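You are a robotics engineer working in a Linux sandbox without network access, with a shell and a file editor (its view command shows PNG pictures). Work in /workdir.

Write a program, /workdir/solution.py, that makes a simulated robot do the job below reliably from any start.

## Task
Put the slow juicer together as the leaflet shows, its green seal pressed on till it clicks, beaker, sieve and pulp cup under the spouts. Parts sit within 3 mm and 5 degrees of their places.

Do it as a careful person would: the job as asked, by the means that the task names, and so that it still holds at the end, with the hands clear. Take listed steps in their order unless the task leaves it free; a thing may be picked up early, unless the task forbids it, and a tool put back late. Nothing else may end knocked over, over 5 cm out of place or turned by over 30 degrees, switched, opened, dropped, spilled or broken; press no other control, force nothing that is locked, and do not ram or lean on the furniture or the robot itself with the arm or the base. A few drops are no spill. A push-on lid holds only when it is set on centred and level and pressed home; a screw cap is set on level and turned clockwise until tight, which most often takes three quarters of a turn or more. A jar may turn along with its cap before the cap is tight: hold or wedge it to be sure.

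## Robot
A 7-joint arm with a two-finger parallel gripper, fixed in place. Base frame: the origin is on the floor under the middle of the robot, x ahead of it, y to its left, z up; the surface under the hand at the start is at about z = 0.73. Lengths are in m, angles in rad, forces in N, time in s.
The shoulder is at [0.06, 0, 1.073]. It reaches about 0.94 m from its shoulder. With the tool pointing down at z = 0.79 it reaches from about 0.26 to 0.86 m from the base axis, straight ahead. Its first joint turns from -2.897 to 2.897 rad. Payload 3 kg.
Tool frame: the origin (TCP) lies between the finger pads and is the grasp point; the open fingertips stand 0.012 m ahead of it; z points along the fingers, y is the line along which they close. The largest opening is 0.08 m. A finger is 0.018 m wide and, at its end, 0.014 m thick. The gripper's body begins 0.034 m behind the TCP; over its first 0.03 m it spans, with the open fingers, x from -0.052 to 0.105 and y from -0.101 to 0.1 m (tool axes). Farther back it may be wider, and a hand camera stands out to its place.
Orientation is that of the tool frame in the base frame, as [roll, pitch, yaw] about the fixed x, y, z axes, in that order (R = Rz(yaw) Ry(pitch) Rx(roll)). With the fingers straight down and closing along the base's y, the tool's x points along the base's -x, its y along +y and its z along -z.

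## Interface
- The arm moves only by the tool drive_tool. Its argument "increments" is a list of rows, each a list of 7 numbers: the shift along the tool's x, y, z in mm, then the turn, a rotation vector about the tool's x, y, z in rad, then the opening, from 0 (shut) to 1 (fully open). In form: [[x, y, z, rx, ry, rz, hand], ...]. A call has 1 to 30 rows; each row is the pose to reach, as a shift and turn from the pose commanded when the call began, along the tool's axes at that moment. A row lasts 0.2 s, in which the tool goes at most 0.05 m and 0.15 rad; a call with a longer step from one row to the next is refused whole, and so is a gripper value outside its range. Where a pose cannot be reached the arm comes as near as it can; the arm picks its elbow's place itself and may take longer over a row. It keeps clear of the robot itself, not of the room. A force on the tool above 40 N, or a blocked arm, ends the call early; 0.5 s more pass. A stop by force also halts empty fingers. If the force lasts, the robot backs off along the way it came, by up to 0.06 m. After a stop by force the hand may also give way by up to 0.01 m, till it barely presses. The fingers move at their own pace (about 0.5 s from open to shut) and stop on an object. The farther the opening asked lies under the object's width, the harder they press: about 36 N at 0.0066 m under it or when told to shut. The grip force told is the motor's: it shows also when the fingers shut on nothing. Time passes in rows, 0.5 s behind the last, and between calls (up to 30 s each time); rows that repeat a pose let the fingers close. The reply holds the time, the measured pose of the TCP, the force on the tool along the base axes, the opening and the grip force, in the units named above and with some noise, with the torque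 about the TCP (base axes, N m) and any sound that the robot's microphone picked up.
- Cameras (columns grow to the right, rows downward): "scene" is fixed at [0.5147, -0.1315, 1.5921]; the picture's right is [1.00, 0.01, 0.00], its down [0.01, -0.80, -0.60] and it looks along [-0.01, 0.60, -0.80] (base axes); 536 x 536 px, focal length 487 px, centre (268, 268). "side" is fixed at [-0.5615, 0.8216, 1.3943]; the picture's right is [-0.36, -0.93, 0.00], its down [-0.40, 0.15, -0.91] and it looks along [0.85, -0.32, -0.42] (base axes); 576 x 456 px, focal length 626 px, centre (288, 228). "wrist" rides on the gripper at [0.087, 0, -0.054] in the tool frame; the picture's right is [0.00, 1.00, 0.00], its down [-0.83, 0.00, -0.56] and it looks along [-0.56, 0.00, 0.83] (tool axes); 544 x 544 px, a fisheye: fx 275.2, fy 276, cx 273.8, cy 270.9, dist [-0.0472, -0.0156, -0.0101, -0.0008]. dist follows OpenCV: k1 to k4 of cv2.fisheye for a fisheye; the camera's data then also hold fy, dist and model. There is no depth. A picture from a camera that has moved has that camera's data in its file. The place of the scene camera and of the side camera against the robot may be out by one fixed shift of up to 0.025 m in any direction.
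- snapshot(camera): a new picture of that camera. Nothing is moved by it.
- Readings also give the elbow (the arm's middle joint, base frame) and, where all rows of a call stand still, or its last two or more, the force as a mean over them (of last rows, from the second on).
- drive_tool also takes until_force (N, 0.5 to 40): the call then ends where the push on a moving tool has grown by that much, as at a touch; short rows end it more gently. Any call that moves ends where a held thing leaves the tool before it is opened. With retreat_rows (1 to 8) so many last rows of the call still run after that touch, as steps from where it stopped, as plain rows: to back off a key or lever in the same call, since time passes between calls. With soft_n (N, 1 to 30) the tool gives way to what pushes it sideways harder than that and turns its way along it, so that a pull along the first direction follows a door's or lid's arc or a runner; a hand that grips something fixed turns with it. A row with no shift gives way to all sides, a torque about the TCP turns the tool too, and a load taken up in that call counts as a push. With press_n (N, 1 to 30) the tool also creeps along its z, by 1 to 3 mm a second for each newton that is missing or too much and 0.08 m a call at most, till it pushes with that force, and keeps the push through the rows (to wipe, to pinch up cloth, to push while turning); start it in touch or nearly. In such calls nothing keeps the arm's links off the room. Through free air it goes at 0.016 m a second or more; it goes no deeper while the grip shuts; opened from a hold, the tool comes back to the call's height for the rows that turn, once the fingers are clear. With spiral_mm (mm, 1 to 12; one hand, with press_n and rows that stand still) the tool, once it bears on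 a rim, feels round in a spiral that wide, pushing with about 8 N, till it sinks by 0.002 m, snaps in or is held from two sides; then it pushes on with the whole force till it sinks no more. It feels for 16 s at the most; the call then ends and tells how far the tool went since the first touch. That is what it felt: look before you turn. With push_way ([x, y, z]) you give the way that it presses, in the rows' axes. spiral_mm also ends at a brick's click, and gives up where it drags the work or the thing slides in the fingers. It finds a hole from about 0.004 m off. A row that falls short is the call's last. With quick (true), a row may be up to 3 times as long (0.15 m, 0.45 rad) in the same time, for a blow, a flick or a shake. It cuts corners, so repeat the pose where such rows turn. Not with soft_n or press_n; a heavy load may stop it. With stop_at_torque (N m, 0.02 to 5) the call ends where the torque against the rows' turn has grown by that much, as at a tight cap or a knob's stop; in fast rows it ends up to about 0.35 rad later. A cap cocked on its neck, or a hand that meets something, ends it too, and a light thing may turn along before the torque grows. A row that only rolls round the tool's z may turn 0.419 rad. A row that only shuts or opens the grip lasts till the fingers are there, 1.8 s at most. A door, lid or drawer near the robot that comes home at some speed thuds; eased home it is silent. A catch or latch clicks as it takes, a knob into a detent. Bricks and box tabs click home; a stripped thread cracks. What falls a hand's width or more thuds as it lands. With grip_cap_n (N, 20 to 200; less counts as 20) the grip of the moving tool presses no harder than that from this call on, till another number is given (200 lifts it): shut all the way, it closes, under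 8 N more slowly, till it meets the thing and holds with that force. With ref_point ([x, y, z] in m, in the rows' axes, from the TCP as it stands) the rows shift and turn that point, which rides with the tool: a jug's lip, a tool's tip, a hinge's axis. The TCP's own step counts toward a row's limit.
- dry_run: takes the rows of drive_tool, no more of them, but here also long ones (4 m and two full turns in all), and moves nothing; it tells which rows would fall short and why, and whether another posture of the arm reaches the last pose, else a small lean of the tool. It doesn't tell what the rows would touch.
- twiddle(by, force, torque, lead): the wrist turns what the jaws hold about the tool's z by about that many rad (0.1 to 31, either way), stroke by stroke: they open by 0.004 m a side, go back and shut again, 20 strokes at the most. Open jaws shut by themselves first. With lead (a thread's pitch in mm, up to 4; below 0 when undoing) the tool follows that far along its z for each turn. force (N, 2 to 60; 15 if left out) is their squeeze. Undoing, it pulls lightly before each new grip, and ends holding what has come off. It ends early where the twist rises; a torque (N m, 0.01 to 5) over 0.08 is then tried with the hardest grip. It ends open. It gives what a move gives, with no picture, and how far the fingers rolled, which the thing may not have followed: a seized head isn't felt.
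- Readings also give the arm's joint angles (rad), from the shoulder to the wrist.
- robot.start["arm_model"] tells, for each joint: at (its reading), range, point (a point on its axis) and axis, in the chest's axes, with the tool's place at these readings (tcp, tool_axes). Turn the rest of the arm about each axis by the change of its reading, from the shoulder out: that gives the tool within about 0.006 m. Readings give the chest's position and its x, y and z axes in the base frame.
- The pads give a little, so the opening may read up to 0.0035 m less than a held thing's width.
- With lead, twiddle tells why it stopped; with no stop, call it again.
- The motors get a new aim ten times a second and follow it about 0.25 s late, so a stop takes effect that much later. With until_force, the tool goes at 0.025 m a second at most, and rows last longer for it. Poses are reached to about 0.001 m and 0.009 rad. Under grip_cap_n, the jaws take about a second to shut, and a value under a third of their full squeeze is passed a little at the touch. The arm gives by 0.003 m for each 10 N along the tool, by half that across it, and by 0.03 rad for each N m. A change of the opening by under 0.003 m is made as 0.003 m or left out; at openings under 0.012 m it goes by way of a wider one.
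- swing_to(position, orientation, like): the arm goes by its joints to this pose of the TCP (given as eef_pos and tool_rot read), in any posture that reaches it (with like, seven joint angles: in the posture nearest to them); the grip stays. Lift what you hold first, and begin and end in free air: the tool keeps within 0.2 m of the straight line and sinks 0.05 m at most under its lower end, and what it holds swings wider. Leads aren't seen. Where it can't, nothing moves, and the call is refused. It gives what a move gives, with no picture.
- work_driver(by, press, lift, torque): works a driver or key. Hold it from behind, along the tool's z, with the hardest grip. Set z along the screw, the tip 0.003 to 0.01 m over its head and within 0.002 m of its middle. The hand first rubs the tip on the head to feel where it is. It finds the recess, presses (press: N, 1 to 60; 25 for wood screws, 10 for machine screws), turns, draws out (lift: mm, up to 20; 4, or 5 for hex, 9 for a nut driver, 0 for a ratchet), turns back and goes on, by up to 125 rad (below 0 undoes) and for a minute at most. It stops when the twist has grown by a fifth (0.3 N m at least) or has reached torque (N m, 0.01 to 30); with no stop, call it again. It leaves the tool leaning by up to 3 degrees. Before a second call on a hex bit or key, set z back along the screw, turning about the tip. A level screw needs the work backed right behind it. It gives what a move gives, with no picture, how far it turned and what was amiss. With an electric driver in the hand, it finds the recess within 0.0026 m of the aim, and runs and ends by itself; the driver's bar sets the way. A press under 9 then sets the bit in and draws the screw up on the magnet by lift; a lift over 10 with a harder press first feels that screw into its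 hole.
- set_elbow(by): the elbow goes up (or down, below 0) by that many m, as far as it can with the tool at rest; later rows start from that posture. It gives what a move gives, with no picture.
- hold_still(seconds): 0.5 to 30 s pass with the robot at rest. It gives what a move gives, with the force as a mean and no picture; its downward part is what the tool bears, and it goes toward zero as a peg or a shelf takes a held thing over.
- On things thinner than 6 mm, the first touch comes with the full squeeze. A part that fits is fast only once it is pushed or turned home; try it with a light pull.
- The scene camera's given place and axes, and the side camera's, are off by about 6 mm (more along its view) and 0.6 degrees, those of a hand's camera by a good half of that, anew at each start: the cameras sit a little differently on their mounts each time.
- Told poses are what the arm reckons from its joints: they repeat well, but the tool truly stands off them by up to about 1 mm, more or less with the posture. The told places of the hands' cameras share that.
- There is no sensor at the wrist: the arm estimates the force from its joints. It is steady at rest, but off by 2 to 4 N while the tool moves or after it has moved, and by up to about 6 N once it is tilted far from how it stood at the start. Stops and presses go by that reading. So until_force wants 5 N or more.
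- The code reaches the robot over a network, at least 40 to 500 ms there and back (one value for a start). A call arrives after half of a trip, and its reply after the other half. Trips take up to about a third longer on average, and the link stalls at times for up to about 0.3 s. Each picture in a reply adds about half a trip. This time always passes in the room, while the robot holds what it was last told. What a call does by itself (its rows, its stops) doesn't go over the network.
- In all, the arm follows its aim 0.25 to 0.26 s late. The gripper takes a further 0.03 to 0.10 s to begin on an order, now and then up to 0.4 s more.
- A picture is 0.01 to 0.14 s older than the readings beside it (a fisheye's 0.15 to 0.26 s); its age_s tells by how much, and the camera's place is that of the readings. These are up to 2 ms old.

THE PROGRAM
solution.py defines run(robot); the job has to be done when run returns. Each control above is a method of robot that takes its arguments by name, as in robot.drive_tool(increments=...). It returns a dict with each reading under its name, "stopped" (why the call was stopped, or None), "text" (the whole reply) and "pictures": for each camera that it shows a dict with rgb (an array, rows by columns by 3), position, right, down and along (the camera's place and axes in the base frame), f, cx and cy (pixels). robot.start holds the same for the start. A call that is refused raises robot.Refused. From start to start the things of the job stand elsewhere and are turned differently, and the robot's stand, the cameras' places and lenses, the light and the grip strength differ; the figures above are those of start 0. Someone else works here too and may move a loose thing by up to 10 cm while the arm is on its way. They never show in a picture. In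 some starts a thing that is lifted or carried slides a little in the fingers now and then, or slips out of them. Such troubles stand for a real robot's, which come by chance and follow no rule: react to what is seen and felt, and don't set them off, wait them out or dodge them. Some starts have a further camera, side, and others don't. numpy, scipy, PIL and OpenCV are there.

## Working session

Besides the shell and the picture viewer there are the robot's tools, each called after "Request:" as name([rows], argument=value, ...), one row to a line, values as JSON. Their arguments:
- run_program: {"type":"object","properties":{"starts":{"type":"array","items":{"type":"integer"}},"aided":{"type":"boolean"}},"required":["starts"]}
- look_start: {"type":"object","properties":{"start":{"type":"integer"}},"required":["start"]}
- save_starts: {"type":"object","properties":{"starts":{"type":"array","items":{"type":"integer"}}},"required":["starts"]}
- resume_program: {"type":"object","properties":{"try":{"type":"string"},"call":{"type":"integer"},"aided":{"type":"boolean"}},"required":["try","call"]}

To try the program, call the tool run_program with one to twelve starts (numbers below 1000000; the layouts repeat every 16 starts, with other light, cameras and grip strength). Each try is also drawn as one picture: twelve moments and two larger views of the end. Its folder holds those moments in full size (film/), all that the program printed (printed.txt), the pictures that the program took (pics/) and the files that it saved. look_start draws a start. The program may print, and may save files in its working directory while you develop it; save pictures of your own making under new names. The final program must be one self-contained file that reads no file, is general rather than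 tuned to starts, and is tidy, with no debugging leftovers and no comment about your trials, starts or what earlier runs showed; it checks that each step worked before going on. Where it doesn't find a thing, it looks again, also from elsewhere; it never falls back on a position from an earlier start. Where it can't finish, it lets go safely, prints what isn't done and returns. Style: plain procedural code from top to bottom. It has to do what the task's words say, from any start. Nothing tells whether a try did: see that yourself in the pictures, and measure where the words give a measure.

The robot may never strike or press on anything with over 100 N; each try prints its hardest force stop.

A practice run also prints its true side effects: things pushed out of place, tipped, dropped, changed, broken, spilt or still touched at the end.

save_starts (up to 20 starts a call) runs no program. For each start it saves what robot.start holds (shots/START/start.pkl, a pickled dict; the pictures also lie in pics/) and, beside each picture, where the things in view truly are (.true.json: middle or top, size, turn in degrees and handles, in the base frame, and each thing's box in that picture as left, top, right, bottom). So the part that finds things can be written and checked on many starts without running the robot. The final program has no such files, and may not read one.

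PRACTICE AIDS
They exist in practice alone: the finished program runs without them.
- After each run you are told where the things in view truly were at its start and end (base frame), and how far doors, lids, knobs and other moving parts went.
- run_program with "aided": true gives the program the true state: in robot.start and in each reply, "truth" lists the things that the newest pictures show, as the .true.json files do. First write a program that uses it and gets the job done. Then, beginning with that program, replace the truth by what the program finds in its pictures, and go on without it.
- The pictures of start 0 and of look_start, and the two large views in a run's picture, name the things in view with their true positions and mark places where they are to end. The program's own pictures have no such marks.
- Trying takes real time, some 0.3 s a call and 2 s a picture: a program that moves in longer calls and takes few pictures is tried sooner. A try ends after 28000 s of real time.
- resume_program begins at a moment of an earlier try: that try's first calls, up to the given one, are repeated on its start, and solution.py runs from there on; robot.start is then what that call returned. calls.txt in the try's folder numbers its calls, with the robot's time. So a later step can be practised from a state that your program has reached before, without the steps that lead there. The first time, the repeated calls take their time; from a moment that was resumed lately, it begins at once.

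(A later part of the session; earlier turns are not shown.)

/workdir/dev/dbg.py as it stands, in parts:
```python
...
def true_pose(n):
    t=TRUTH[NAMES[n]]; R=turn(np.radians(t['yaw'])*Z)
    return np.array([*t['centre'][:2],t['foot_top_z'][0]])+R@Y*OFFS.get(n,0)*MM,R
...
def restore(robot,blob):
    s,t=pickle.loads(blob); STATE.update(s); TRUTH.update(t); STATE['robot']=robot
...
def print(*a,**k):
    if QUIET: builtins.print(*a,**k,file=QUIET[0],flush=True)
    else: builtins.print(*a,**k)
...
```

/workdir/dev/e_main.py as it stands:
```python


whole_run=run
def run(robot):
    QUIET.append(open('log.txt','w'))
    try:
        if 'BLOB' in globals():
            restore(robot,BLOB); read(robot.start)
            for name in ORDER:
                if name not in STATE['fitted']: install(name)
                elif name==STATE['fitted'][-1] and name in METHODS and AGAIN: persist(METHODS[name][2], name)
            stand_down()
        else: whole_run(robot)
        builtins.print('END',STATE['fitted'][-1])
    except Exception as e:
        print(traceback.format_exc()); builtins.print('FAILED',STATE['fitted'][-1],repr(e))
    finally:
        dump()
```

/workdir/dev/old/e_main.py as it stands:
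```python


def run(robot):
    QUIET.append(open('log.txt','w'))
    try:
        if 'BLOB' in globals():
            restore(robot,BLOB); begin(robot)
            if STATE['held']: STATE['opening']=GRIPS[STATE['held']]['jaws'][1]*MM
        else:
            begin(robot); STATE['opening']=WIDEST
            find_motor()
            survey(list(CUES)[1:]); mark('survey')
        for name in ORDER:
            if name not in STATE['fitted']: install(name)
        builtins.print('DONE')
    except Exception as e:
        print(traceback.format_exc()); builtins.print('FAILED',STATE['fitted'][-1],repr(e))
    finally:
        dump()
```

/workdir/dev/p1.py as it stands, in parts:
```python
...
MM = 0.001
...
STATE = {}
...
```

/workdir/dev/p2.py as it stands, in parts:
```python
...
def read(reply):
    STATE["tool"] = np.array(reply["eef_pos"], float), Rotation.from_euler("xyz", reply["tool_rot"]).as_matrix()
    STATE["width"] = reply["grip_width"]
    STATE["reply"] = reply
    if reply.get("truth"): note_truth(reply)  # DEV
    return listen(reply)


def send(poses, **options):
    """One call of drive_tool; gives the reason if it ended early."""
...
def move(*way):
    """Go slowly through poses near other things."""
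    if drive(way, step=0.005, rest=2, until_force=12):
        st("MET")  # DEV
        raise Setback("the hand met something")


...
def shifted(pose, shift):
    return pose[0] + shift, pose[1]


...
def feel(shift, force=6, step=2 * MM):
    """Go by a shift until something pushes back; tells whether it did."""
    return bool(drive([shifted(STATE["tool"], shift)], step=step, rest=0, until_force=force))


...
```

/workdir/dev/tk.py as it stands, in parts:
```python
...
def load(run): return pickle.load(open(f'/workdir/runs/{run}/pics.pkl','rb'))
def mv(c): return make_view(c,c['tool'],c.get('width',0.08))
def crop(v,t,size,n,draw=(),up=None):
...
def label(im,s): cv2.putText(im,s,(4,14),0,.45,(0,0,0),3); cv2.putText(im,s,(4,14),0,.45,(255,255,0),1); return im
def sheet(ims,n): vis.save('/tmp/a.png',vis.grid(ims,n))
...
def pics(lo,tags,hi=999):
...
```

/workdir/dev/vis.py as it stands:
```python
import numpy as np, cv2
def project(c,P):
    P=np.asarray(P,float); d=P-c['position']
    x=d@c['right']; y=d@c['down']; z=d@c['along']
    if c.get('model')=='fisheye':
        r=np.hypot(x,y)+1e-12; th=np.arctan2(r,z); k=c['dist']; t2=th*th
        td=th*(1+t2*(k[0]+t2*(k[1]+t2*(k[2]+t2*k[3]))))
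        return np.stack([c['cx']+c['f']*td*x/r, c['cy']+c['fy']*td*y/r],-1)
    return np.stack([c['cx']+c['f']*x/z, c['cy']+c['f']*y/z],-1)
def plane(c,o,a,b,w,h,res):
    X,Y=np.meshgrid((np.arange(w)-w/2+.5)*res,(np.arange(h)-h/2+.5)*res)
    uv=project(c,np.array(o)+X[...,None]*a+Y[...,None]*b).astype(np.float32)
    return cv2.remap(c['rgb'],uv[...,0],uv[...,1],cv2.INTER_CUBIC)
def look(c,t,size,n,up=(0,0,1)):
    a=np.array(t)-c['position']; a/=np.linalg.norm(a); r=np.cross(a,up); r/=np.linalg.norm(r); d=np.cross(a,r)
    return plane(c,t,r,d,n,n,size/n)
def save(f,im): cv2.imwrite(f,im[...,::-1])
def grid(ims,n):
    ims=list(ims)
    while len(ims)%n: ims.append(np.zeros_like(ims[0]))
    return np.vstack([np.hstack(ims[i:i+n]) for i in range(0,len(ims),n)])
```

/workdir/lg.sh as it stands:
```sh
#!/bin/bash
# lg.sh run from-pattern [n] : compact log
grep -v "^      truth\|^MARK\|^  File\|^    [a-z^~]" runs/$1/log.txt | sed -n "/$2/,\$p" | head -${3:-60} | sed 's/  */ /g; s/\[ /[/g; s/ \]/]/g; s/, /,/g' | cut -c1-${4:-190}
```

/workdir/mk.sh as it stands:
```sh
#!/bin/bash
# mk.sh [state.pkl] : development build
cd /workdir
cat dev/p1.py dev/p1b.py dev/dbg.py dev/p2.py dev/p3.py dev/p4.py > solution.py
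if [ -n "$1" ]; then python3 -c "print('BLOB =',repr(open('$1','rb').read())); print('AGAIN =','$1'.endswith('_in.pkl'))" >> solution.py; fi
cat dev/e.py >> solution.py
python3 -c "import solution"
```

```bash
cd /workdir; ./lg.sh 058_start57 "take frame" 60 170; grep "truth" runs/058_start57/log.txt | tail -8
```

```text
 take frame [40. 0.] err [-1.6 0.9 -0.1] [(0.67,0.67)]
 gripped frame t 642.2 p [0.3471,0.536,0.7928] F [0.1,-1.3,1.8] w 0.0651 0.0
 grip frame [-1.4 0.4 59.9] moved [-1.6 0.7 1.] [0. -1.2 -0.1] [0.56,0.3,0.26] true [-0.3 -0.4 59.7] tilt 0
 down frame [0. 0.] 0.0: high by 0.2 t 664.8 p [0.5779,0.296,0.9216] F [-0.2,0.3,0.8] w 0.0651 0.1
 inspect frame [-0.2 -0.6 0.2] [0.6 -0.7 0.] 0.52 err [-0. 1.4 -0.5]
 take strainer [40. 0.] err [-0.7 0.4 0.] [(0.79,0.87)]
 gripped strainer t 698.0 p [0.4636,0.4707,0.7995] F [-0.8,-1.0,1.1] w 0.0502 0.0
 grip strainer [0.6 1.3 65.2] moved [0.3 1.4 -0.3] [-0.6 -0.5 0.1] [0.57,0.44,0.27] true [1. 0.1 66.3] tilt 1
 down strainer [0. 0.] 0.0: high by 1.3 t 713.0 p [0.5796,0.2975,0.928] F [-1.4,-1.8,2.3] w 0.0502 0.2
 inspect strainer [1.3 0.7 0.5] [0.8 -0.5 -0.] 0.72 err [-1. 0.4 -0.5]
 take auger [40. 0.] err [-0.9 0.8 -0.] [(0.56,0.43)]
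 gripped auger t 741.4 p [0.7777,0.0678,0.8079] F [-0.8,-0.2,2.3] w 0.0194 27.3
 grip auger [-1.2 0.3 74.1] moved [-0.8 0.7 0.1] [-0.3 0.4 -0.] [0.64,0.39,0.33] true [-1.4 -0.6 73.9] tilt 0
 down auger [0. 0.] 0.0: high by 0.9 t 760.6 p [0.5773,0.2955,0.9365] F [-0.9,-0.7,1.9] w 0.0192 27.6
 inspect auger [-0.2 0.2 0.7] [0.4 0. -0.] 0.65 err [-0. 1.4 -0.5]
 take lid [40. 0.] err [-1.1 0.9 -0.2] -0.0d [(0.57,0.6),(0.5,0.24),(0.43,0.31)]
 gripped lid t 789.0 p [0.6244,0.0388,0.8202] F [0.6,0.1,1.7] w 0.0418 27.3
 stop 792.7 stopped in row 3: the held thing left the tool; the commanded pose is now the measured one [0.6238,0.0387,0.9461] [-0.5,-0.9,-1.2]
lid: it slipped from the fingers.
 LOCATE lid True [-7. 6. -126.] err [-0.1 0.9 -0.] -0.5d [(0.7,0.43),(0.48,0.25),(0.55,0.42),(0.43,0.23),(0.42,0.25)]
 take lid [30. 0.] err [-0.9 0.7 -0.2] -0.1d [(0.6,0.62),(0.5,0.22)]
 gripped lid t 823.7 p [0.6142,0.0482,0.8194] F [0.2,-0.7,1.1] w 0.0421 27.1
 grip lid [-16.5 0.5 85.] moved [0.1 1.1 -0.5] [-0.2 -0.4 0.5] [0.49,0.29,0.21,0.48,0.51] true [-16.7 -0.4 85.4] tilt 0
 down lid [0. 0.] 0.0: high by 0.9 t 836.4 p [0.5677,0.2862,1.0066] F [0.0,-2.3,0.8] w 0.0421 26.9
 inspect lid [1.1 0.8 -0.] [0.2 -0. -0.2] 0.53 err [-1.1 0.2 -0.5] 0.1d
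 take pusher [30. 20.] err [-0.9 1. -0.2] [(0.65,0.53)]
 gripped pusher t 872.8 p [0.8816,0.1073,0.8112] F [-1.9,-0.8,1.7] w 0.0427 26.9
 grip pusher [25.4 1.4 73.7] moved [-1.3 1.6 1.] [-0.6 -0.4 0.8] [0.6,0.33,0.29] true [26.1 -0.9 72.7] tilt 1
 down pusher [0. 0.] 0.0: high by 0.8 t 893.5 p [0.5674,0.2861,1.0282] F [-1.1,-0.9,2.1] w 0.0427 26.9
SHORT [0.5671 0.2861 1.088] [0.569 0.2883 1.0972] time: 899.4
eef_pos: [0.5671,0.2861,1.088]
tool_rot: [-3.129,0.355,-2.358]
contact_force: [-1.3,-1.3,-0.7]
mean force: [-1.27,-1.27,-0.55]
torque: [0.1,-0.29,-0.02]
grip_width: 0.0637
grip_force: 0.1
joint angles: [0.084,-0.066,0.412,2.2
 inspect pusher [-0.1 -0.9 -0.] [0.1 -0. -0.] 0.29 err [4.5 1.1 -1.5]
pusher: it is not in its place.
 inspect pusher [-0.2 -1. 0.] [-0.2 0. 0.] 0.25 err [4.5 1.1 -1.5]
 NOT FOUND ['pusher']
pusher: it was not found.
 NOT FOUND ['pusher']
pusher: it was not found.
 NOT FOUND ['pusher']
pusher: it was not found.
 NOT FOUND ['pusher']
pusher: it was not found.
Traceback (most recent call last):
<run_path>.Setback: it was not found

Stopped: it was not found. Not done: pusher.
      truth seal ([0.579, 0.296, 0.867], 174.0, 0, [0.863, 0.872])
      truth bowl ([0.582, 0.299, 0.892], -46.0, 0, [0.852, 0.932])
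      truth frame ([0.578, 0.296, 0.89], -41.0, 0, [0.862, 0.918])
      truth strainer ([0.579, 0.297, 0.893], -41.0, 0, [0.862, 0.924])
      truth auger ([0.578, 0.296, 0.9], 7.0, 0, [0.862, 0.937])
      truth lid ([0.583, 0.301, 0.968], -46.0, 0, [0.921, 1.016])
      truth pusher ([0.563, 0.286, 0.991], -33.0, 3, [0.951, 1.032])
      truth pusher ([0.563, 0.286, 0.991], -33.0, 3, [0.951, 1.032])
```

```bash
cd /workdir; grep -nE " (89[0-9]|90[0-9]|91[0-9])\.[0-9]" runs/058_start57/calls.txt | cut -c1-200 | head -30; grep -A14 "^SHORT" runs/058_start57/log.txt | cut -c1-200; cat > /tmp/t31.py <<'E'
exec(open('/workdir/dev/tk.py').read())
ims=[]
for r,c in pics(58,["inspect pusher","put pusher","inspect lid"]):
    if r!='058_57': continue
    print(c['name'],c['tool'][0],{t['name'][-6:]:(t['centre'],t['tilt']) for t in c['truth'] if t['name'] in('auger','chute lid','fruit pusher')})
    ims.append(label(c['rgb'][:,:,:].copy(),c['name']))
sheet(ims,3)
E
python3 /tmp/t31.py
```

```text
474:474 893.5 s drive_tool
475:475 895.8 s drive_tool
476:476 899.4 s drive_tool
477:477 901.3 s drive_tool
478:478 902.8 s drive_tool
479:479 903.8 s drive_tool
480:480 903.9 s snapshot
481:481 907.5 s drive_tool
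482:482 908.7 s drive_tool
483:483 910.0 s drive_tool
484:484 911.0 s drive_tool
485:485 911.1 s snapshot
486:486 913.5 s drive_tool
487:487 914.7 s drive_tool
488:488 915.8 s drive_tool
489:489 915.9 s snapshot
490:490 919.0 s drive_tool
SHORT [0.5671 0.2861 1.088 ] [0.569  0.2883 1.0972] time: 899.4
eef_pos: [0.5671, 0.2861, 1.088]
tool_rot: [-3.129, 0.355, -2.358]
contact_force: [-1.3, -1.3, -0.7]
mean force: [-1.27, -1.27, -0.55]
torque: [0.1, -0.29, -0.02]
grip_width: 0.0637
grip_force: 0.1
joint angles: [0.084, -0.066, 0.412, 2.2
   inspect pusher [-0.1 -0.9 -0. ] [ 0.1 -0.  -0. ] 0.29 err [ 4.5  1.1 -1.5]
      truth pusher ([0.563, 0.286, 0.991], -33.0, 3, [0.951, 1.032])
pusher: it is not in its place.
   inspect pusher [-0.2 -1.   0. ] [-0.2  0.   0. ] 0.25 err [ 4.5  1.1 -1.5]
      truth pusher ([0.563, 0.286, 0.991], -33.0, 3, [0.951, 1.032])
   NOT FOUND ['pusher']
inspect lid [0.58 0.3  1.06] {'auger': ([0.578, 0.296, 0.9], 0), 'te lid': ([0.583, 0.301, 0.968], 0), 'pusher': ([0.883, 0.106, 0.773], 0)}
inspect lid [0.58 0.3  1.06] {'auger': ([0.578, 0.296, 0.9], 0), 'te lid': ([0.583, 0.301, 0.968], 0), 'pusher': ([0.883, 0.106, 0.773], 0)}
put pusher [0.57 0.29 1.11] {'auger': ([0.578, 0.296, 0.9], 0), 'te lid': ([0.583, 0.301, 0.968], 0), 'pusher': ([0.569, 0.287, 1.071], 1)}
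inspect pusher [0.57 0.29 1.07] {'auger': ([0.593, 0.292, 0.906], 17), 'te lid': ([0.581, 0.301, 0.972], 3), 'pusher': ([0.563, 0.286, 0.991], 3)}
inspect pusher [0.57 0.29 1.07] {'auger': ([0.593, 0.292, 0.906], 17), 'te lid': ([0.581, 0.301, 0.972], 3), 'pusher': ([0.563, 0.286, 0.991], 3)}
```

View /tmp/a.png

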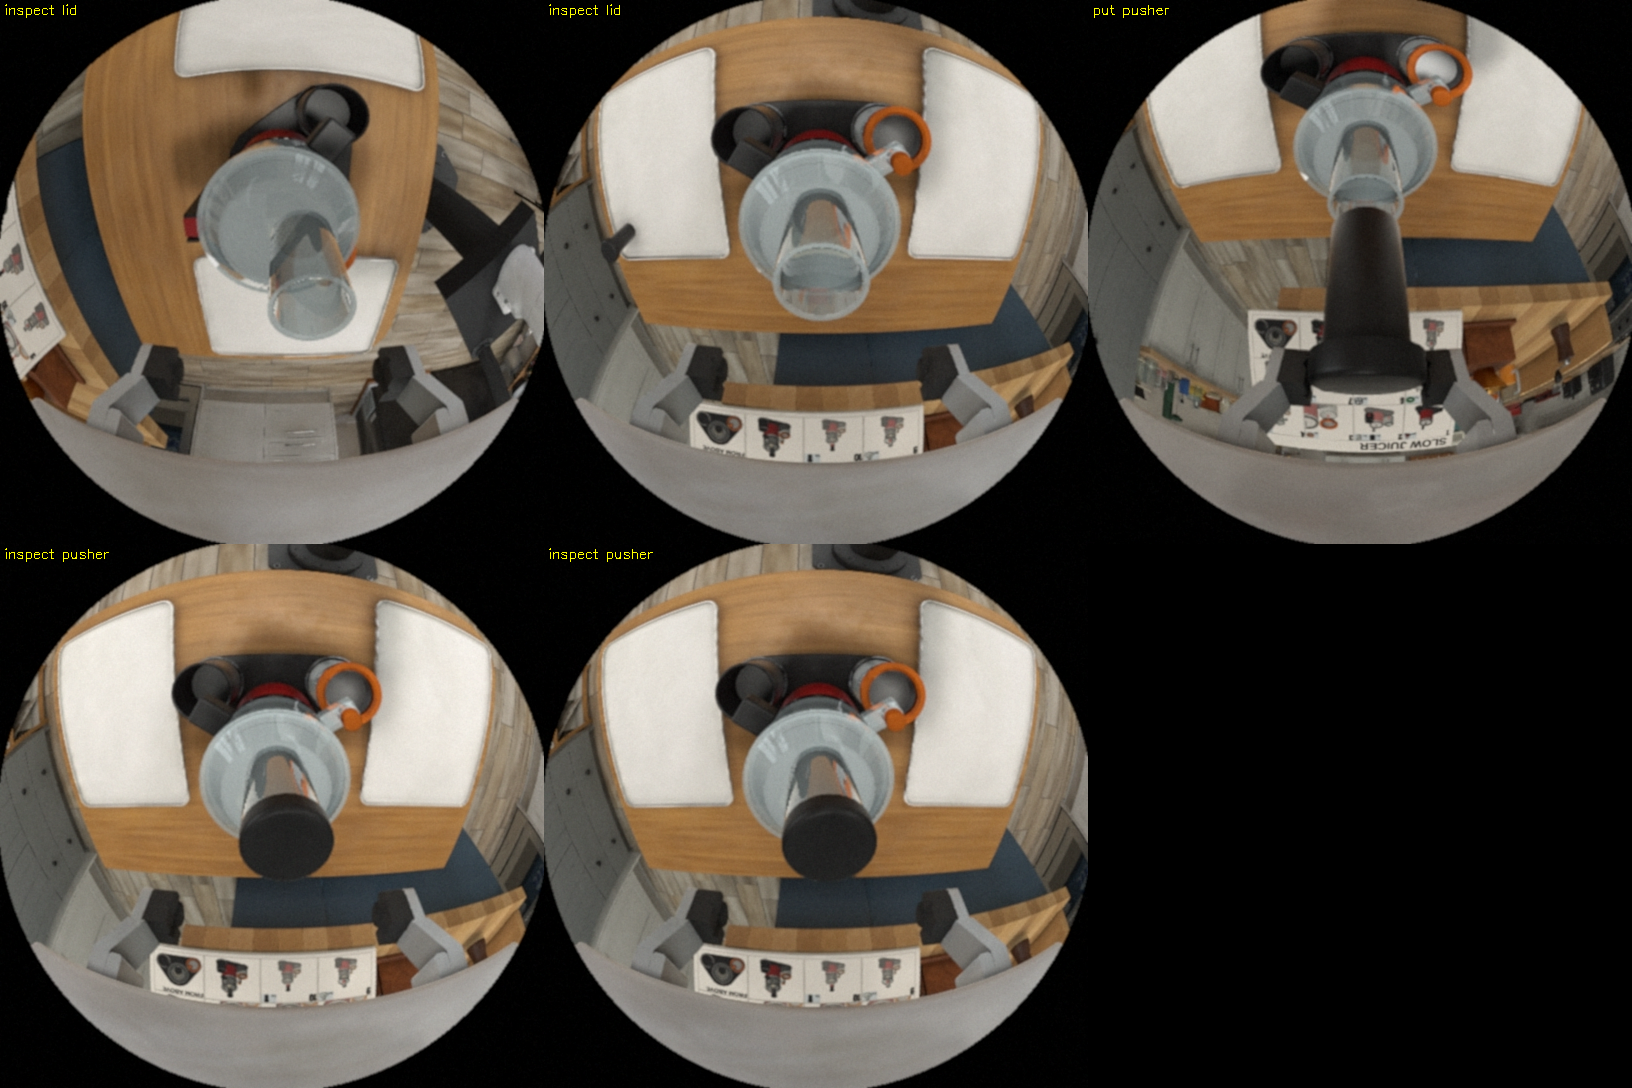

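```bash
cd /workdir; grep -E "MARK" runs/058_start57/log.txt | tail -4; sed -n 465,476p runs/058_start57/calls.txt; cat > dev/e.py <<'E'


def run(robot):
    restore(robot,BLOB); read(robot.start)
    def tell(r):
        print(r['time'],r['eef_pos'],r['contact_force'],r['grip_width'],r['stopped'],r.get('heard'))
    def truth():
        r=robot.snapshot(camera='scene')
        print('   ',{t['name'][-6:]:(t['centre'],t['tilt']) for t in r['truth'] if t['name'] in('auger','chute lid','fruit pusher','juicer bowl','juicer strainer')})
    tell(robot.start); truth()
    STATE['opening']=0.064
    send([STATE['tool']]*5,grip_cap_n=200); tell(STATE['reply']); truth()
    for k in range(3):
        send([STATE['tool']]*3); tell(STATE['reply']); truth()
E
./mk.sh runs/058_start57/state_pusher_held.pkl
```

```text
MARK lid_held 791.4
MARK lid_held 826.2
MARK lid 855.4
MARK pusher_held 875.2
465 875.2 s drive_tool
466 879.5 s drive_tool
467 881.4 s drive_tool
468 882.4 s drive_tool
469 882.5 s snapshot
470 884.3 s drive_tool
471 885.7 s drive_tool
472 887.2 s drive_tool
473 888.7 s drive_tool
474 893.5 s drive_tool
475 895.8 s drive_tool
476 899.4 s drive_tool
```

Request:
resume_program(try="058_start57", call=474, aided=true)

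```text
start 57: the program ran to its end; ended at 901 s after 9 calls; force stops 0; side effects: none; picture: runs/059_start57/film.png
truly, at the start (base frame, m): juicer motor middle [0.569, 0.286, 0.812], turned -45.0 degrees; juicer bowl middle [0.288, 0.415, 0.774], turned -45.0 degrees; wiper frame middle [0.349, 0.535, 0.762], turned -45.0 degrees; juicer strainer middle [0.464, 0.47, 0.765], turned -45.0 degrees; auger middle [0.718, -0.07, 0.771], turned 5.0 degrees; chute lid middle [0.641, 0.053, 0.781], turned -45.0 degrees; fruit pusher middle [0.884, 0.106, 0.773], turned -45.0 degrees; spout stopper middle [0.324, 0.3, 0.745], turned -76.0 degrees; juice beaker middle [0.709, 0.153, 0.775], turned -45.0 degrees; pulp cup middle [0.78, 0.069, 0.775], turned -45.0 degrees; froth sieve middle [0.813, 0.187, 0.747], turned -45.0 degrees; green seal middle [0.435, 0.612, 0.738], turned -152.0 degrees; left draining tray middle [0.366, 0.462, 0.736], turned -45.0 degrees
truly, at the end (base frame, m): juicer motor middle [0.569, 0.286, 0.812], turned -45.0 degrees; juicer bowl middle [0.582, 0.299, 0.892], turned -45.0 degrees; wiper frame middle [0.579, 0.296, 0.89], turned -35.0 degrees; juicer strainer middle [0.582, 0.295, 0.896], turned -26.0 degrees; auger middle [0.593, 0.293, 0.906], turned 20.0 degrees; chute lid middle [0.581, 0.3, 0.972], turned -45.0 degrees; fruit pusher middle [0.565, 0.286, 0.991], turned -32.0 degrees; spout stopper middle [0.5, 0.311, 0.891], turned -128.0 degrees; juice beaker middle [0.48, 0.314, 0.779], turned -81.0 degrees; pulp cup middle [0.596, 0.197, 0.779], turned 0.0 degrees; froth sieve middle [0.48, 0.314, 0.817], turned 10.0 degrees; green seal middle [0.579, 0.296, 0.867], turned 174.0 degrees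; left draining tray middle [0.366, 0.462, 0.736], turned -45.0 degrees; right draining tray middle [0.744, 0.084, 0.736], turned -45.0 degrees; juicer leaflet middle [0.906, 0.588, 1.033], turned -45.0 degrees
truly, parts that move: coffee mill crank turns from 0 (shut) to 360 (open) degrees: -0 at the start, -0 to -0 on the way, -0 at the end
893.5 [0.5673, 0.286, 1.0282] [-1.1, -0.9, 2.1] 0.0427 stopped in row 20: the force on the tool changed by as much as was asked; the commanded pose now lies on the row's line, as far along as the tool got None
    {'r bowl': ([0.581, 0.299, 0.892], 0), 'rainer': ([0.584, 0.299, 0.902], 3), 'auger': ([0.587, 0.291, 0.911], 8), 'te lid': ([0.584, 0.302, 0.977], 0), 'pusher': ([0.568, 0.288, 0.999], 1)}
896.4 [0.5669, 0.2863, 1.0319] [-1.1, -0.8, 1.7] 0.0637 None None
    {'r bowl': ([0.582, 0.299, 0.892], 0), 'rainer': ([0.582, 0.295, 0.896], 4), 'auger': ([0.593, 0.293, 0.906], 17), 'te lid': ([0.581, 0.3, 0.972], 3), 'pusher': ([0.565, 0.286, 0.991], 3)}
897.8 [0.5669, 0.2863, 1.0319] [-1.0, -0.7, 1.8] 0.0637 None None
    {'r bowl': ([0.582, 0.299, 0.892], 0), 'rainer': ([0.582, 0.295, 0.896], 4), 'auger': ([0.593, 0.293, 0.906], 17), 'te lid': ([0.581, 0.3, 0.972], 3), 'pusher': ([0.565, 0.286, 0.991], 3)}
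899.3 [0.5669, 0.2863, 1.0319] [-1.2, -0.7, 1.7] 0.0637 None None
    {'r bowl': ([0.582, 0.299, 0.892], 0), 'rainer': ([0.582, 0.295, 0.896], 4), 'auger': ([0.593, 0.293, 0.906], 17), 'te lid': ([0.581, 0.3, 0.972], 3), 'pusher': ([0.565, 0.286, 0.991], 3)}
900.7 [0.5669, 0.2863, 1.0319] [-1.1, -0.9, 1.8] 0.0637 None None
    {'r bowl': ([0.582, 0.299, 0.892], 0), 'rainer': ([0.582, 0.295, 0.896], 4), 'auger': ([0.593, 0.293, 0.906], 17), 'te lid': ([0.581, 0.3, 0.972], 3), 'pusher': ([0.565, 0.286, 0.991], 3)}
```

```bash
cd /workdir; cat > dev/e.py <<'E'


def run(robot):
    restore(robot,BLOB); read(robot.start)
    def tell(r):
        print(r['time'],r['eef_pos'],r['contact_force'],r['grip_width'],str(r['stopped'])[:30],r.get('heard'))
    def truth():
        r=robot.snapshot(camera='scene')
        print('   ',{t['name'][-6:]:(t['centre'],t['tilt']) for t in r['truth'] if t['name'] in('auger','chute lid','fruit pusher','juicer strainer')})
    tell(robot.start); truth()
    STATE['opening']=0.0
    for dz in (50,10,5,3,2,2,2,2):
        t=feel(-dz*MM*Z,step=4*MM); tell(STATE['reply']); truth()
        if t: break
E
./mk.sh runs/058_start57/state_pusher_held.pkl
```

```text
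(no output)
```

Request:
resume_program(try="058_start57", call=473, aided=true)

```text
start 57: the program ran to its end; ended at 900 s after 15 calls; force stops 0; side effects: sj pusher is still touched; picture: runs/060_start57/film.png
truly, at the start (base frame, m): juicer motor middle [0.569, 0.286, 0.812], turned -45.0 degrees; juicer bowl middle [0.288, 0.415, 0.774], turned -45.0 degrees; wiper frame middle [0.349, 0.535, 0.762], turned -45.0 degrees; juicer strainer middle [0.464, 0.47, 0.765], turned -45.0 degrees; auger middle [0.718, -0.07, 0.771], turned 5.0 degrees; chute lid middle [0.641, 0.053, 0.781], turned -45.0 degrees; fruit pusher middle [0.884, 0.106, 0.773], turned -45.0 degrees; spout stopper middle [0.324, 0.3, 0.745], turned -76.0 degrees; juice beaker middle [0.709, 0.153, 0.775], turned -45.0 degrees; pulp cup middle [0.78, 0.069, 0.775], turned -45.0 degrees; froth sieve middle [0.813, 0.187, 0.747], turned -45.0 degrees; green seal middle [0.435, 0.612, 0.738], turned -152.0 degrees; left draining tray middle [0.366, 0.462, 0.736], turned -45.0 degrees
truly, at the end (base frame, m): juicer motor middle [0.569, 0.286, 0.812], turned -45.0 degrees; juicer bowl middle [0.582, 0.299, 0.892], turned -46.0 degrees; wiper frame middle [0.579, 0.296, 0.89], turned -41.0 degrees; juicer strainer middle [0.58, 0.296, 0.893], turned -41.0 degrees; auger middle [0.578, 0.296, 0.9], turned 7.0 degrees; chute lid middle [0.584, 0.301, 0.968], turned -46.0 degrees; fruit pusher middle [0.568, 0.286, 0.989], turned -31.0 degrees; spout stopper middle [0.5, 0.311, 0.891], turned -128.0 degrees; juice beaker middle [0.48, 0.314, 0.779], turned -81.0 degrees; pulp cup middle [0.595, 0.197, 0.779], turned 0.0 degrees; froth sieve middle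 [0.48, 0.314, 0.817], turned 10.0 degrees; green seal middle [0.579, 0.296, 0.867], turned 174.0 degrees; left draining tray middle [0.366, 0.462, 0.736], turned -45.0 degrees; right draining tray middle [0.744, 0.084, 0.736], turned -45.0 degrees; juicer leaflet middle [0.906, 0.588, 1.033], turned -45.0 degrees
truly, parts that move: coffee mill crank turns from 0 (shut) to 360 (open) degrees: -0 at the start, -0 to -0 on the way, -0 at the end
888.7 [0.5667, 0.286, 1.0985] [-0.2, -0.9, 1.1] 0.0427 None None
    {'rainer': ([0.579, 0.297, 0.893], 0), 'auger': ([0.578, 0.296, 0.9], 0), 'te lid': ([0.583, 0.301, 0.968], 0), 'pusher': ([0.568, 0.286, 1.061], 1)}
892.1 [0.567, 0.2858, 1.0481] [-0.6, 0.4, 0.8] 0.0427 None None
    {'rainer': ([0.579, 0.296, 0.893], 0), 'auger': ([0.578, 0.296, 0.9], 0), 'te lid': ([0.584, 0.301, 0.968], 0), 'pusher': ([0.568, 0.286, 1.01], 1)}
893.6 [0.5673, 0.2862, 1.0381] [-0.5, -0.4, 1.1] 0.0427 None None
    {'rainer': ([0.579, 0.296, 0.893], 0), 'auger': ([0.578, 0.296, 0.9], 0), 'te lid': ([0.584, 0.301, 0.968], 0), 'pusher': ([0.568, 0.286, 1.0], 1)}
894.8 [0.5672, 0.2863, 1.0336] [-0.4, -0.3, 0.9] 0.0427 None None
    {'rainer': ([0.579, 0.296, 0.893], 0), 'auger': ([0.578, 0.296, 0.9], 0), 'te lid': ([0.584, 0.301, 0.968], 0), 'pusher': ([0.568, 0.286, 0.996], 1)}
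895.8 [0.5672, 0.2861, 1.0302] [-0.8, -0.5, 0.8] 0.0427 None None
    {'rainer': ([0.579, 0.296, 0.893], 0), 'auger': ([0.578, 0.296, 0.9], 0), 'te lid': ([0.584, 0.301, 0.968], 0), 'pusher': ([0.568, 0.286, 0.992], 1)}
896.9 [0.5672, 0.2861, 1.0282] [-0.1, -0.5, 0.8] 0.0427 None None
    {'rainer': ([0.58, 0.296, 0.893], 0), 'auger': ([0.578, 0.296, 0.9], 0), 'te lid': ([0.584, 0.301, 0.968], 0), 'pusher': ([0.569, 0.286, 0.99], 1)}
898.1 [0.5672, 0.2861, 1.028] [0.0, -0.4, 3.4] 0.0427 None None
    {'rainer': ([0.58, 0.296, 0.893], 0), 'auger': ([0.578, 0.296, 0.9], 0), 'te lid': ([0.584, 0.301, 0.968], 0), 'pusher': ([0.568, 0.286, 0.99], 1)}
899.5 [0.5671, 0.2859, 1.0274] [-0.1, -0.8, 1.7] 0.0427 stopped in row 1: the force on None
    {'rainer': ([0.58, 0.296, 0.893], 0), 'auger': ([0.578, 0.296, 0.9], 0), 'te lid': ([0.584, 0.301, 0.968], 0), 'pusher': ([0.568, 0.286, 0.989], 1)}
```

```bash
cd /workdir; cat > dev/e.py <<'E'


def run(robot):
    restore(robot,BLOB); read(robot.start)
    def truth():
        r=robot.snapshot(camera='scene')
        return {t['name'][-6:]:(t['centre'][2],t['tilt']) for t in r['truth'] if t['name'] in('auger','chute lid','fruit pusher','juicer strainer')}
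    STATE['opening']=0.0
    feel(-76*MM*Z,step=4*MM); print(STATE['reply']['time'],STATE['tool'][0][2],truth())
    for k in range(14):
        move(shifted(STATE['tool'],(8+k*0.7)*MM*Z))
        feel(-25*MM*Z,step=4*MM); print(STATE['reply']['time'],STATE['tool'][0][2],truth())
E
./mk.sh runs/058_start57/state_pusher_held.pkl
```

```text
(no output)
```

Request:
resume_program(try="058_start57", call=473, aided=true)

```text
start 57: the program ran to its end; ended at 944 s after 44 calls; force stops 0; side effects: sj pusher is still touched; picture: runs/061_start57/film.png
truly, at the start (base frame, m): juicer motor middle [0.569, 0.286, 0.812], turned -45.0 degrees; juicer bowl middle [0.288, 0.415, 0.774], turned -45.0 degrees; wiper frame middle [0.349, 0.535, 0.762], turned -45.0 degrees; juicer strainer middle [0.464, 0.47, 0.765], turned -45.0 degrees; auger middle [0.718, -0.07, 0.771], turned 5.0 degrees; chute lid middle [0.641, 0.053, 0.781], turned -45.0 degrees; fruit pusher middle [0.884, 0.106, 0.773], turned -45.0 degrees; spout stopper middle [0.324, 0.3, 0.745], turned -76.0 degrees; juice beaker middle [0.709, 0.153, 0.775], turned -45.0 degrees; pulp cup middle [0.78, 0.069, 0.775], turned -45.0 degrees; froth sieve middle [0.813, 0.187, 0.747], turned -45.0 degrees; green seal middle [0.435, 0.612, 0.738], turned -152.0 degrees; left draining tray middle [0.366, 0.462, 0.736], turned -45.0 degrees
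truly, at the end (base frame, m): juicer motor middle [0.569, 0.286, 0.812], turned -45.0 degrees; juicer bowl middle [0.582, 0.299, 0.892], turned -46.0 degrees; chute lid middle [0.583, 0.301, 0.969], turned -46.0 degrees; fruit pusher middle [0.568, 0.287, 0.989], turned -32.0 degrees; spout stopper middle [0.5, 0.312, 0.891], turned -129.0 degrees; juice beaker middle [0.48, 0.314, 0.779], turned -81.0 degrees; pulp cup middle [0.595, 0.197, 0.779], turned 0.0 degrees; froth sieve middle [0.48, 0.314, 0.817], turned 10.0 degrees; left draining tray middle [0.366, 0.462, 0.736], turned -45.0 degrees; right draining tray middle [0.744, 0.084, 0.736], turned -45.0 degrees; juicer leaflet middle [0.906, 0.588, 1.033], turned -45.0 degrees
893.4 1.0288 {'te lid': (0.968, 0), 'pusher': (0.989, 1)}
896.6 1.0272 {'te lid': (0.968, 0), 'pusher': (0.989, 0)}
899.7 1.0272 {'te lid': (0.968, 0), 'pusher': (0.989, 0)}
902.9 1.027 {'te lid': (0.968, 0), 'pusher': (0.989, 0)}
906.4 1.027 {'te lid': (0.968, 0), 'pusher': (0.989, 0)}
909.8 1.0272 {'te lid': (0.968, 0), 'pusher': (0.989, 0)}
913.4 1.027 {'te lid': (0.968, 0), 'pusher': (0.989, 0)}
917.0 1.0271 {'te lid': (0.968, 0), 'pusher': (0.989, 0)}
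920.7 1.027 {'te lid': (0.968, 0), 'pusher': (0.989, 0)}
924.3 1.0268 {'te lid': (0.968, 0), 'pusher': (0.989, 0)}
927.9 1.027 {'te lid': (0.968, 0), 'pusher': (0.989, 0)}
931.6 1.0268 {'te lid': (0.968, 0), 'pusher': (0.989, 0)}
935.6 1.0269 {'te lid': (0.968, 0), 'pusher': (0.989, 0)}
939.5 1.0269 {'te lid': (0.968, 0), 'pusher': (0.989, 0)}
943.5 1.0269 {'te lid': (0.969, 0), 'pusher': (0.989, 0)}
```

```bash
cd /workdir; ls runs/061_start57 runs/061_start57/film runs/061_start57/pics | head -50; python3 - <<'E'
from PIL import Image
import glob
ims=[]
for r in ('059','060','061'):
    im=Image.open(f'/workdir/runs/{r}_start57/film.png'); ims.append(im.crop((0,600,1280,1000)))
o=Image.new('RGB',(1280,1200))
for k,im in enumerate(ims): o.paste(im,(0,400*k))
o.save('/tmp/a.png')
E
```

```text
runs/061_start57:
calls.txt
film
film.png
pics
printed.txt
solution.py

runs/061_start57/film:
00_887s.png
01_894s.png
02_900s.png
03_903s.png
04_910s.png
05_914s.png
06_921s.png
07_924s.png
08_932s.png
09_936s.png
10_944s.png
11_944s.png

runs/061_start57/pics:
527_scene.json
527_scene.png
530_scene.json
530_scene.png
533_scene.json
533_scene.png
536_scene.json
536_scene.png
539_scene.json
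539_scene.png
542_scene.json
542_scene.png
545_scene.json
545_scene.png
548_scene.json
548_scene.png
551_scene.json
551_scene.png
554_scene.json
554_scene.png
557_scene.json
557_scene.png
560_scene.json
560_scene.png
563_scene.json
563_scene.png
566_scene.json
```

View /tmp/a.png

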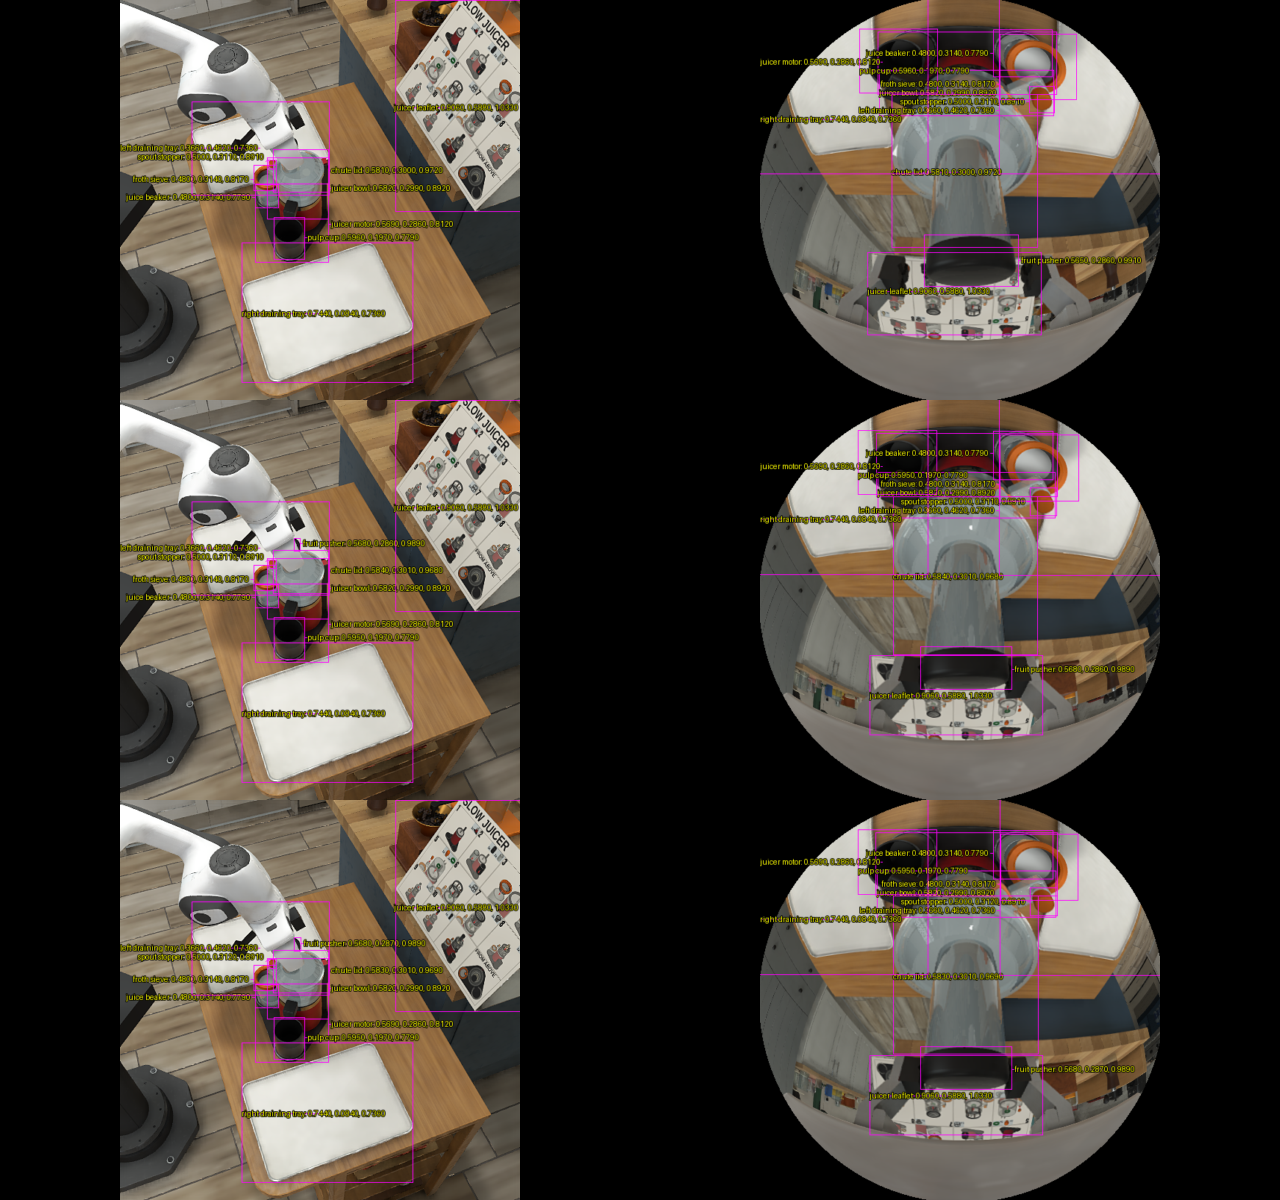

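```bash
cd /workdir; cp dev/e_main.py dev/e.py; ./lg.sh 058_start78 "inspect strainer" 12 170; ./lg.sh 058_start77 "seal down" 22 200; ./lg.sh 058_start66 "" 5; grep "take s" runs/058_start58/log.txt runs/058_start66/log.txt | cut -c1-120;  python3 - <<'E'
import json
for t in json.load(open('/workdir/shots/10/pics/000_scene.true.json'))['things']:
    if 'tray' in t['name'] or 'motor' in t['name']: print(t)
E
cat > /tmp/t31.py <<'E'
exec(open('/workdir/dev/tk.py').read())
ims=[];seen=set()
for r,c in pics(58,["take seal","take stopper","take auger","locate auger","locate seal","locate stopper"],58):
    n=c['name'].split()[1]
    if (r,n) not in(('058_58','seal'),('058_66','stopper'),('058_78','auger')): continue
    if n=='auger' and abs(true_pose(n)[0][0]-.673)>.01: continue
    if (r,c['name']) in seen: continue
    seen.add((r,c['name']))
    p=true_pose(n); ims.append(label(crop(mv(c),p[0]+.01*Z,.2,450),r+c['name']))
sheet(ims,3)
E
python3 /tmp/t31.py
```

```text
 inspect strainer [0.3 1.1 0.7] [0.2 -0.5 0.] 0.75 err [0.1 -2.7 -0.3]
 take auger [50. 0.] err [2.2 -0.4 -0.] []
auger: it is no longer where it was.
 take auger [50. 0.] err [1.9 -0.4 -0.] []
auger: it is no longer where it was.
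 take auger [50. 0.] err [2. -0.5 -0.] []
auger: it is no longer where it was.
 take auger [50. 0.] err [2. -0.8 -0.] []
auger: it is no longer where it was.
 take auger [50. 0.] err [2. -0.3 -0.] []
auger: it is no longer where it was.
Traceback (most recent call last):
runs/058_start58/log.txt:   take sieve [0. 0.] err [0.7 0.7 0.2] [(0.63, 0.87)]
runs/058_start58/log.txt:   take stopper [189. -42.] err [0.1 0.2 0. ] [(0.93, 1.06), (0.55, 1.06)]
runs/058_start58/log.txt:   take seal [63.  0.] err [0.2 0.8 0. ] [(0.7, 0.76)]
runs/058_start58/log.txt:   take seal [57.  0.] err [0.3 1.  0. ] [(0.75, 0.8)]
runs/058_start58/log.txt:   take seal [54.  0.] err [-0.3  1.2  0. ] [(0.75, 0.78)]
runs/058_start58/log.txt:   take seal [57.  0.] err [-0.1  1.3  0. ] [(0.73, 0.76)]
runs/058_start58/log.txt:   take seal [54.  0.] err [-0.2  0.6  0.1] [(0.75, 0.74)]
runs/058_start66/log.txt:   take sieve [80.  0.] err [-0.5 -1.3 -0.1] [(0.81, 0.99)]
runs/058_start66/log.txt:   take stopper [ 0. 18.] err [-0.9 -0.2 -0. ] [(0.61, 0.96)]
runs/058_start66/log.txt:   take stopper [ 0. 18.] err [-1.  0. -0.] [(0.61, 0.91)]
runs/058_start66/log.txt:   take stopper [ 0. 21.] err [-0.8  0.1 -0. ] [(0.56, 0.86)]
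runs/058_start66/log.txt:   take stopper [ 0. 18.] err [-1.  -0.1 -0. ] [(0.61, 0.92)]
runs/058_start66/log.txt:   take stopper [ 0. 18.] err [-1.1  0.  -0. ] [(0.61, 0.88)]
{'name': 'juicer motor', 'centre': [0.498, 0.357, 0.812], 'size': [0.249, 0.171, 0.165], 'yaw': -45.0, 'tilt': 0, 'foot_top_z': [0.73, 0.895], 'box': [162, 227, 271, 368]}
{'name': 'left draining tray', 'centre': [0.295, 0.532, 0.736], 'size': [0.25, 0.35, 0.012], 'yaw': -45.0, 'tilt': 0, 'foot_top_z': [0.73, 0.742], 'box': [55, 193, 255, 305]}sed: -e expression #1, char 0: no previous regular expression
```

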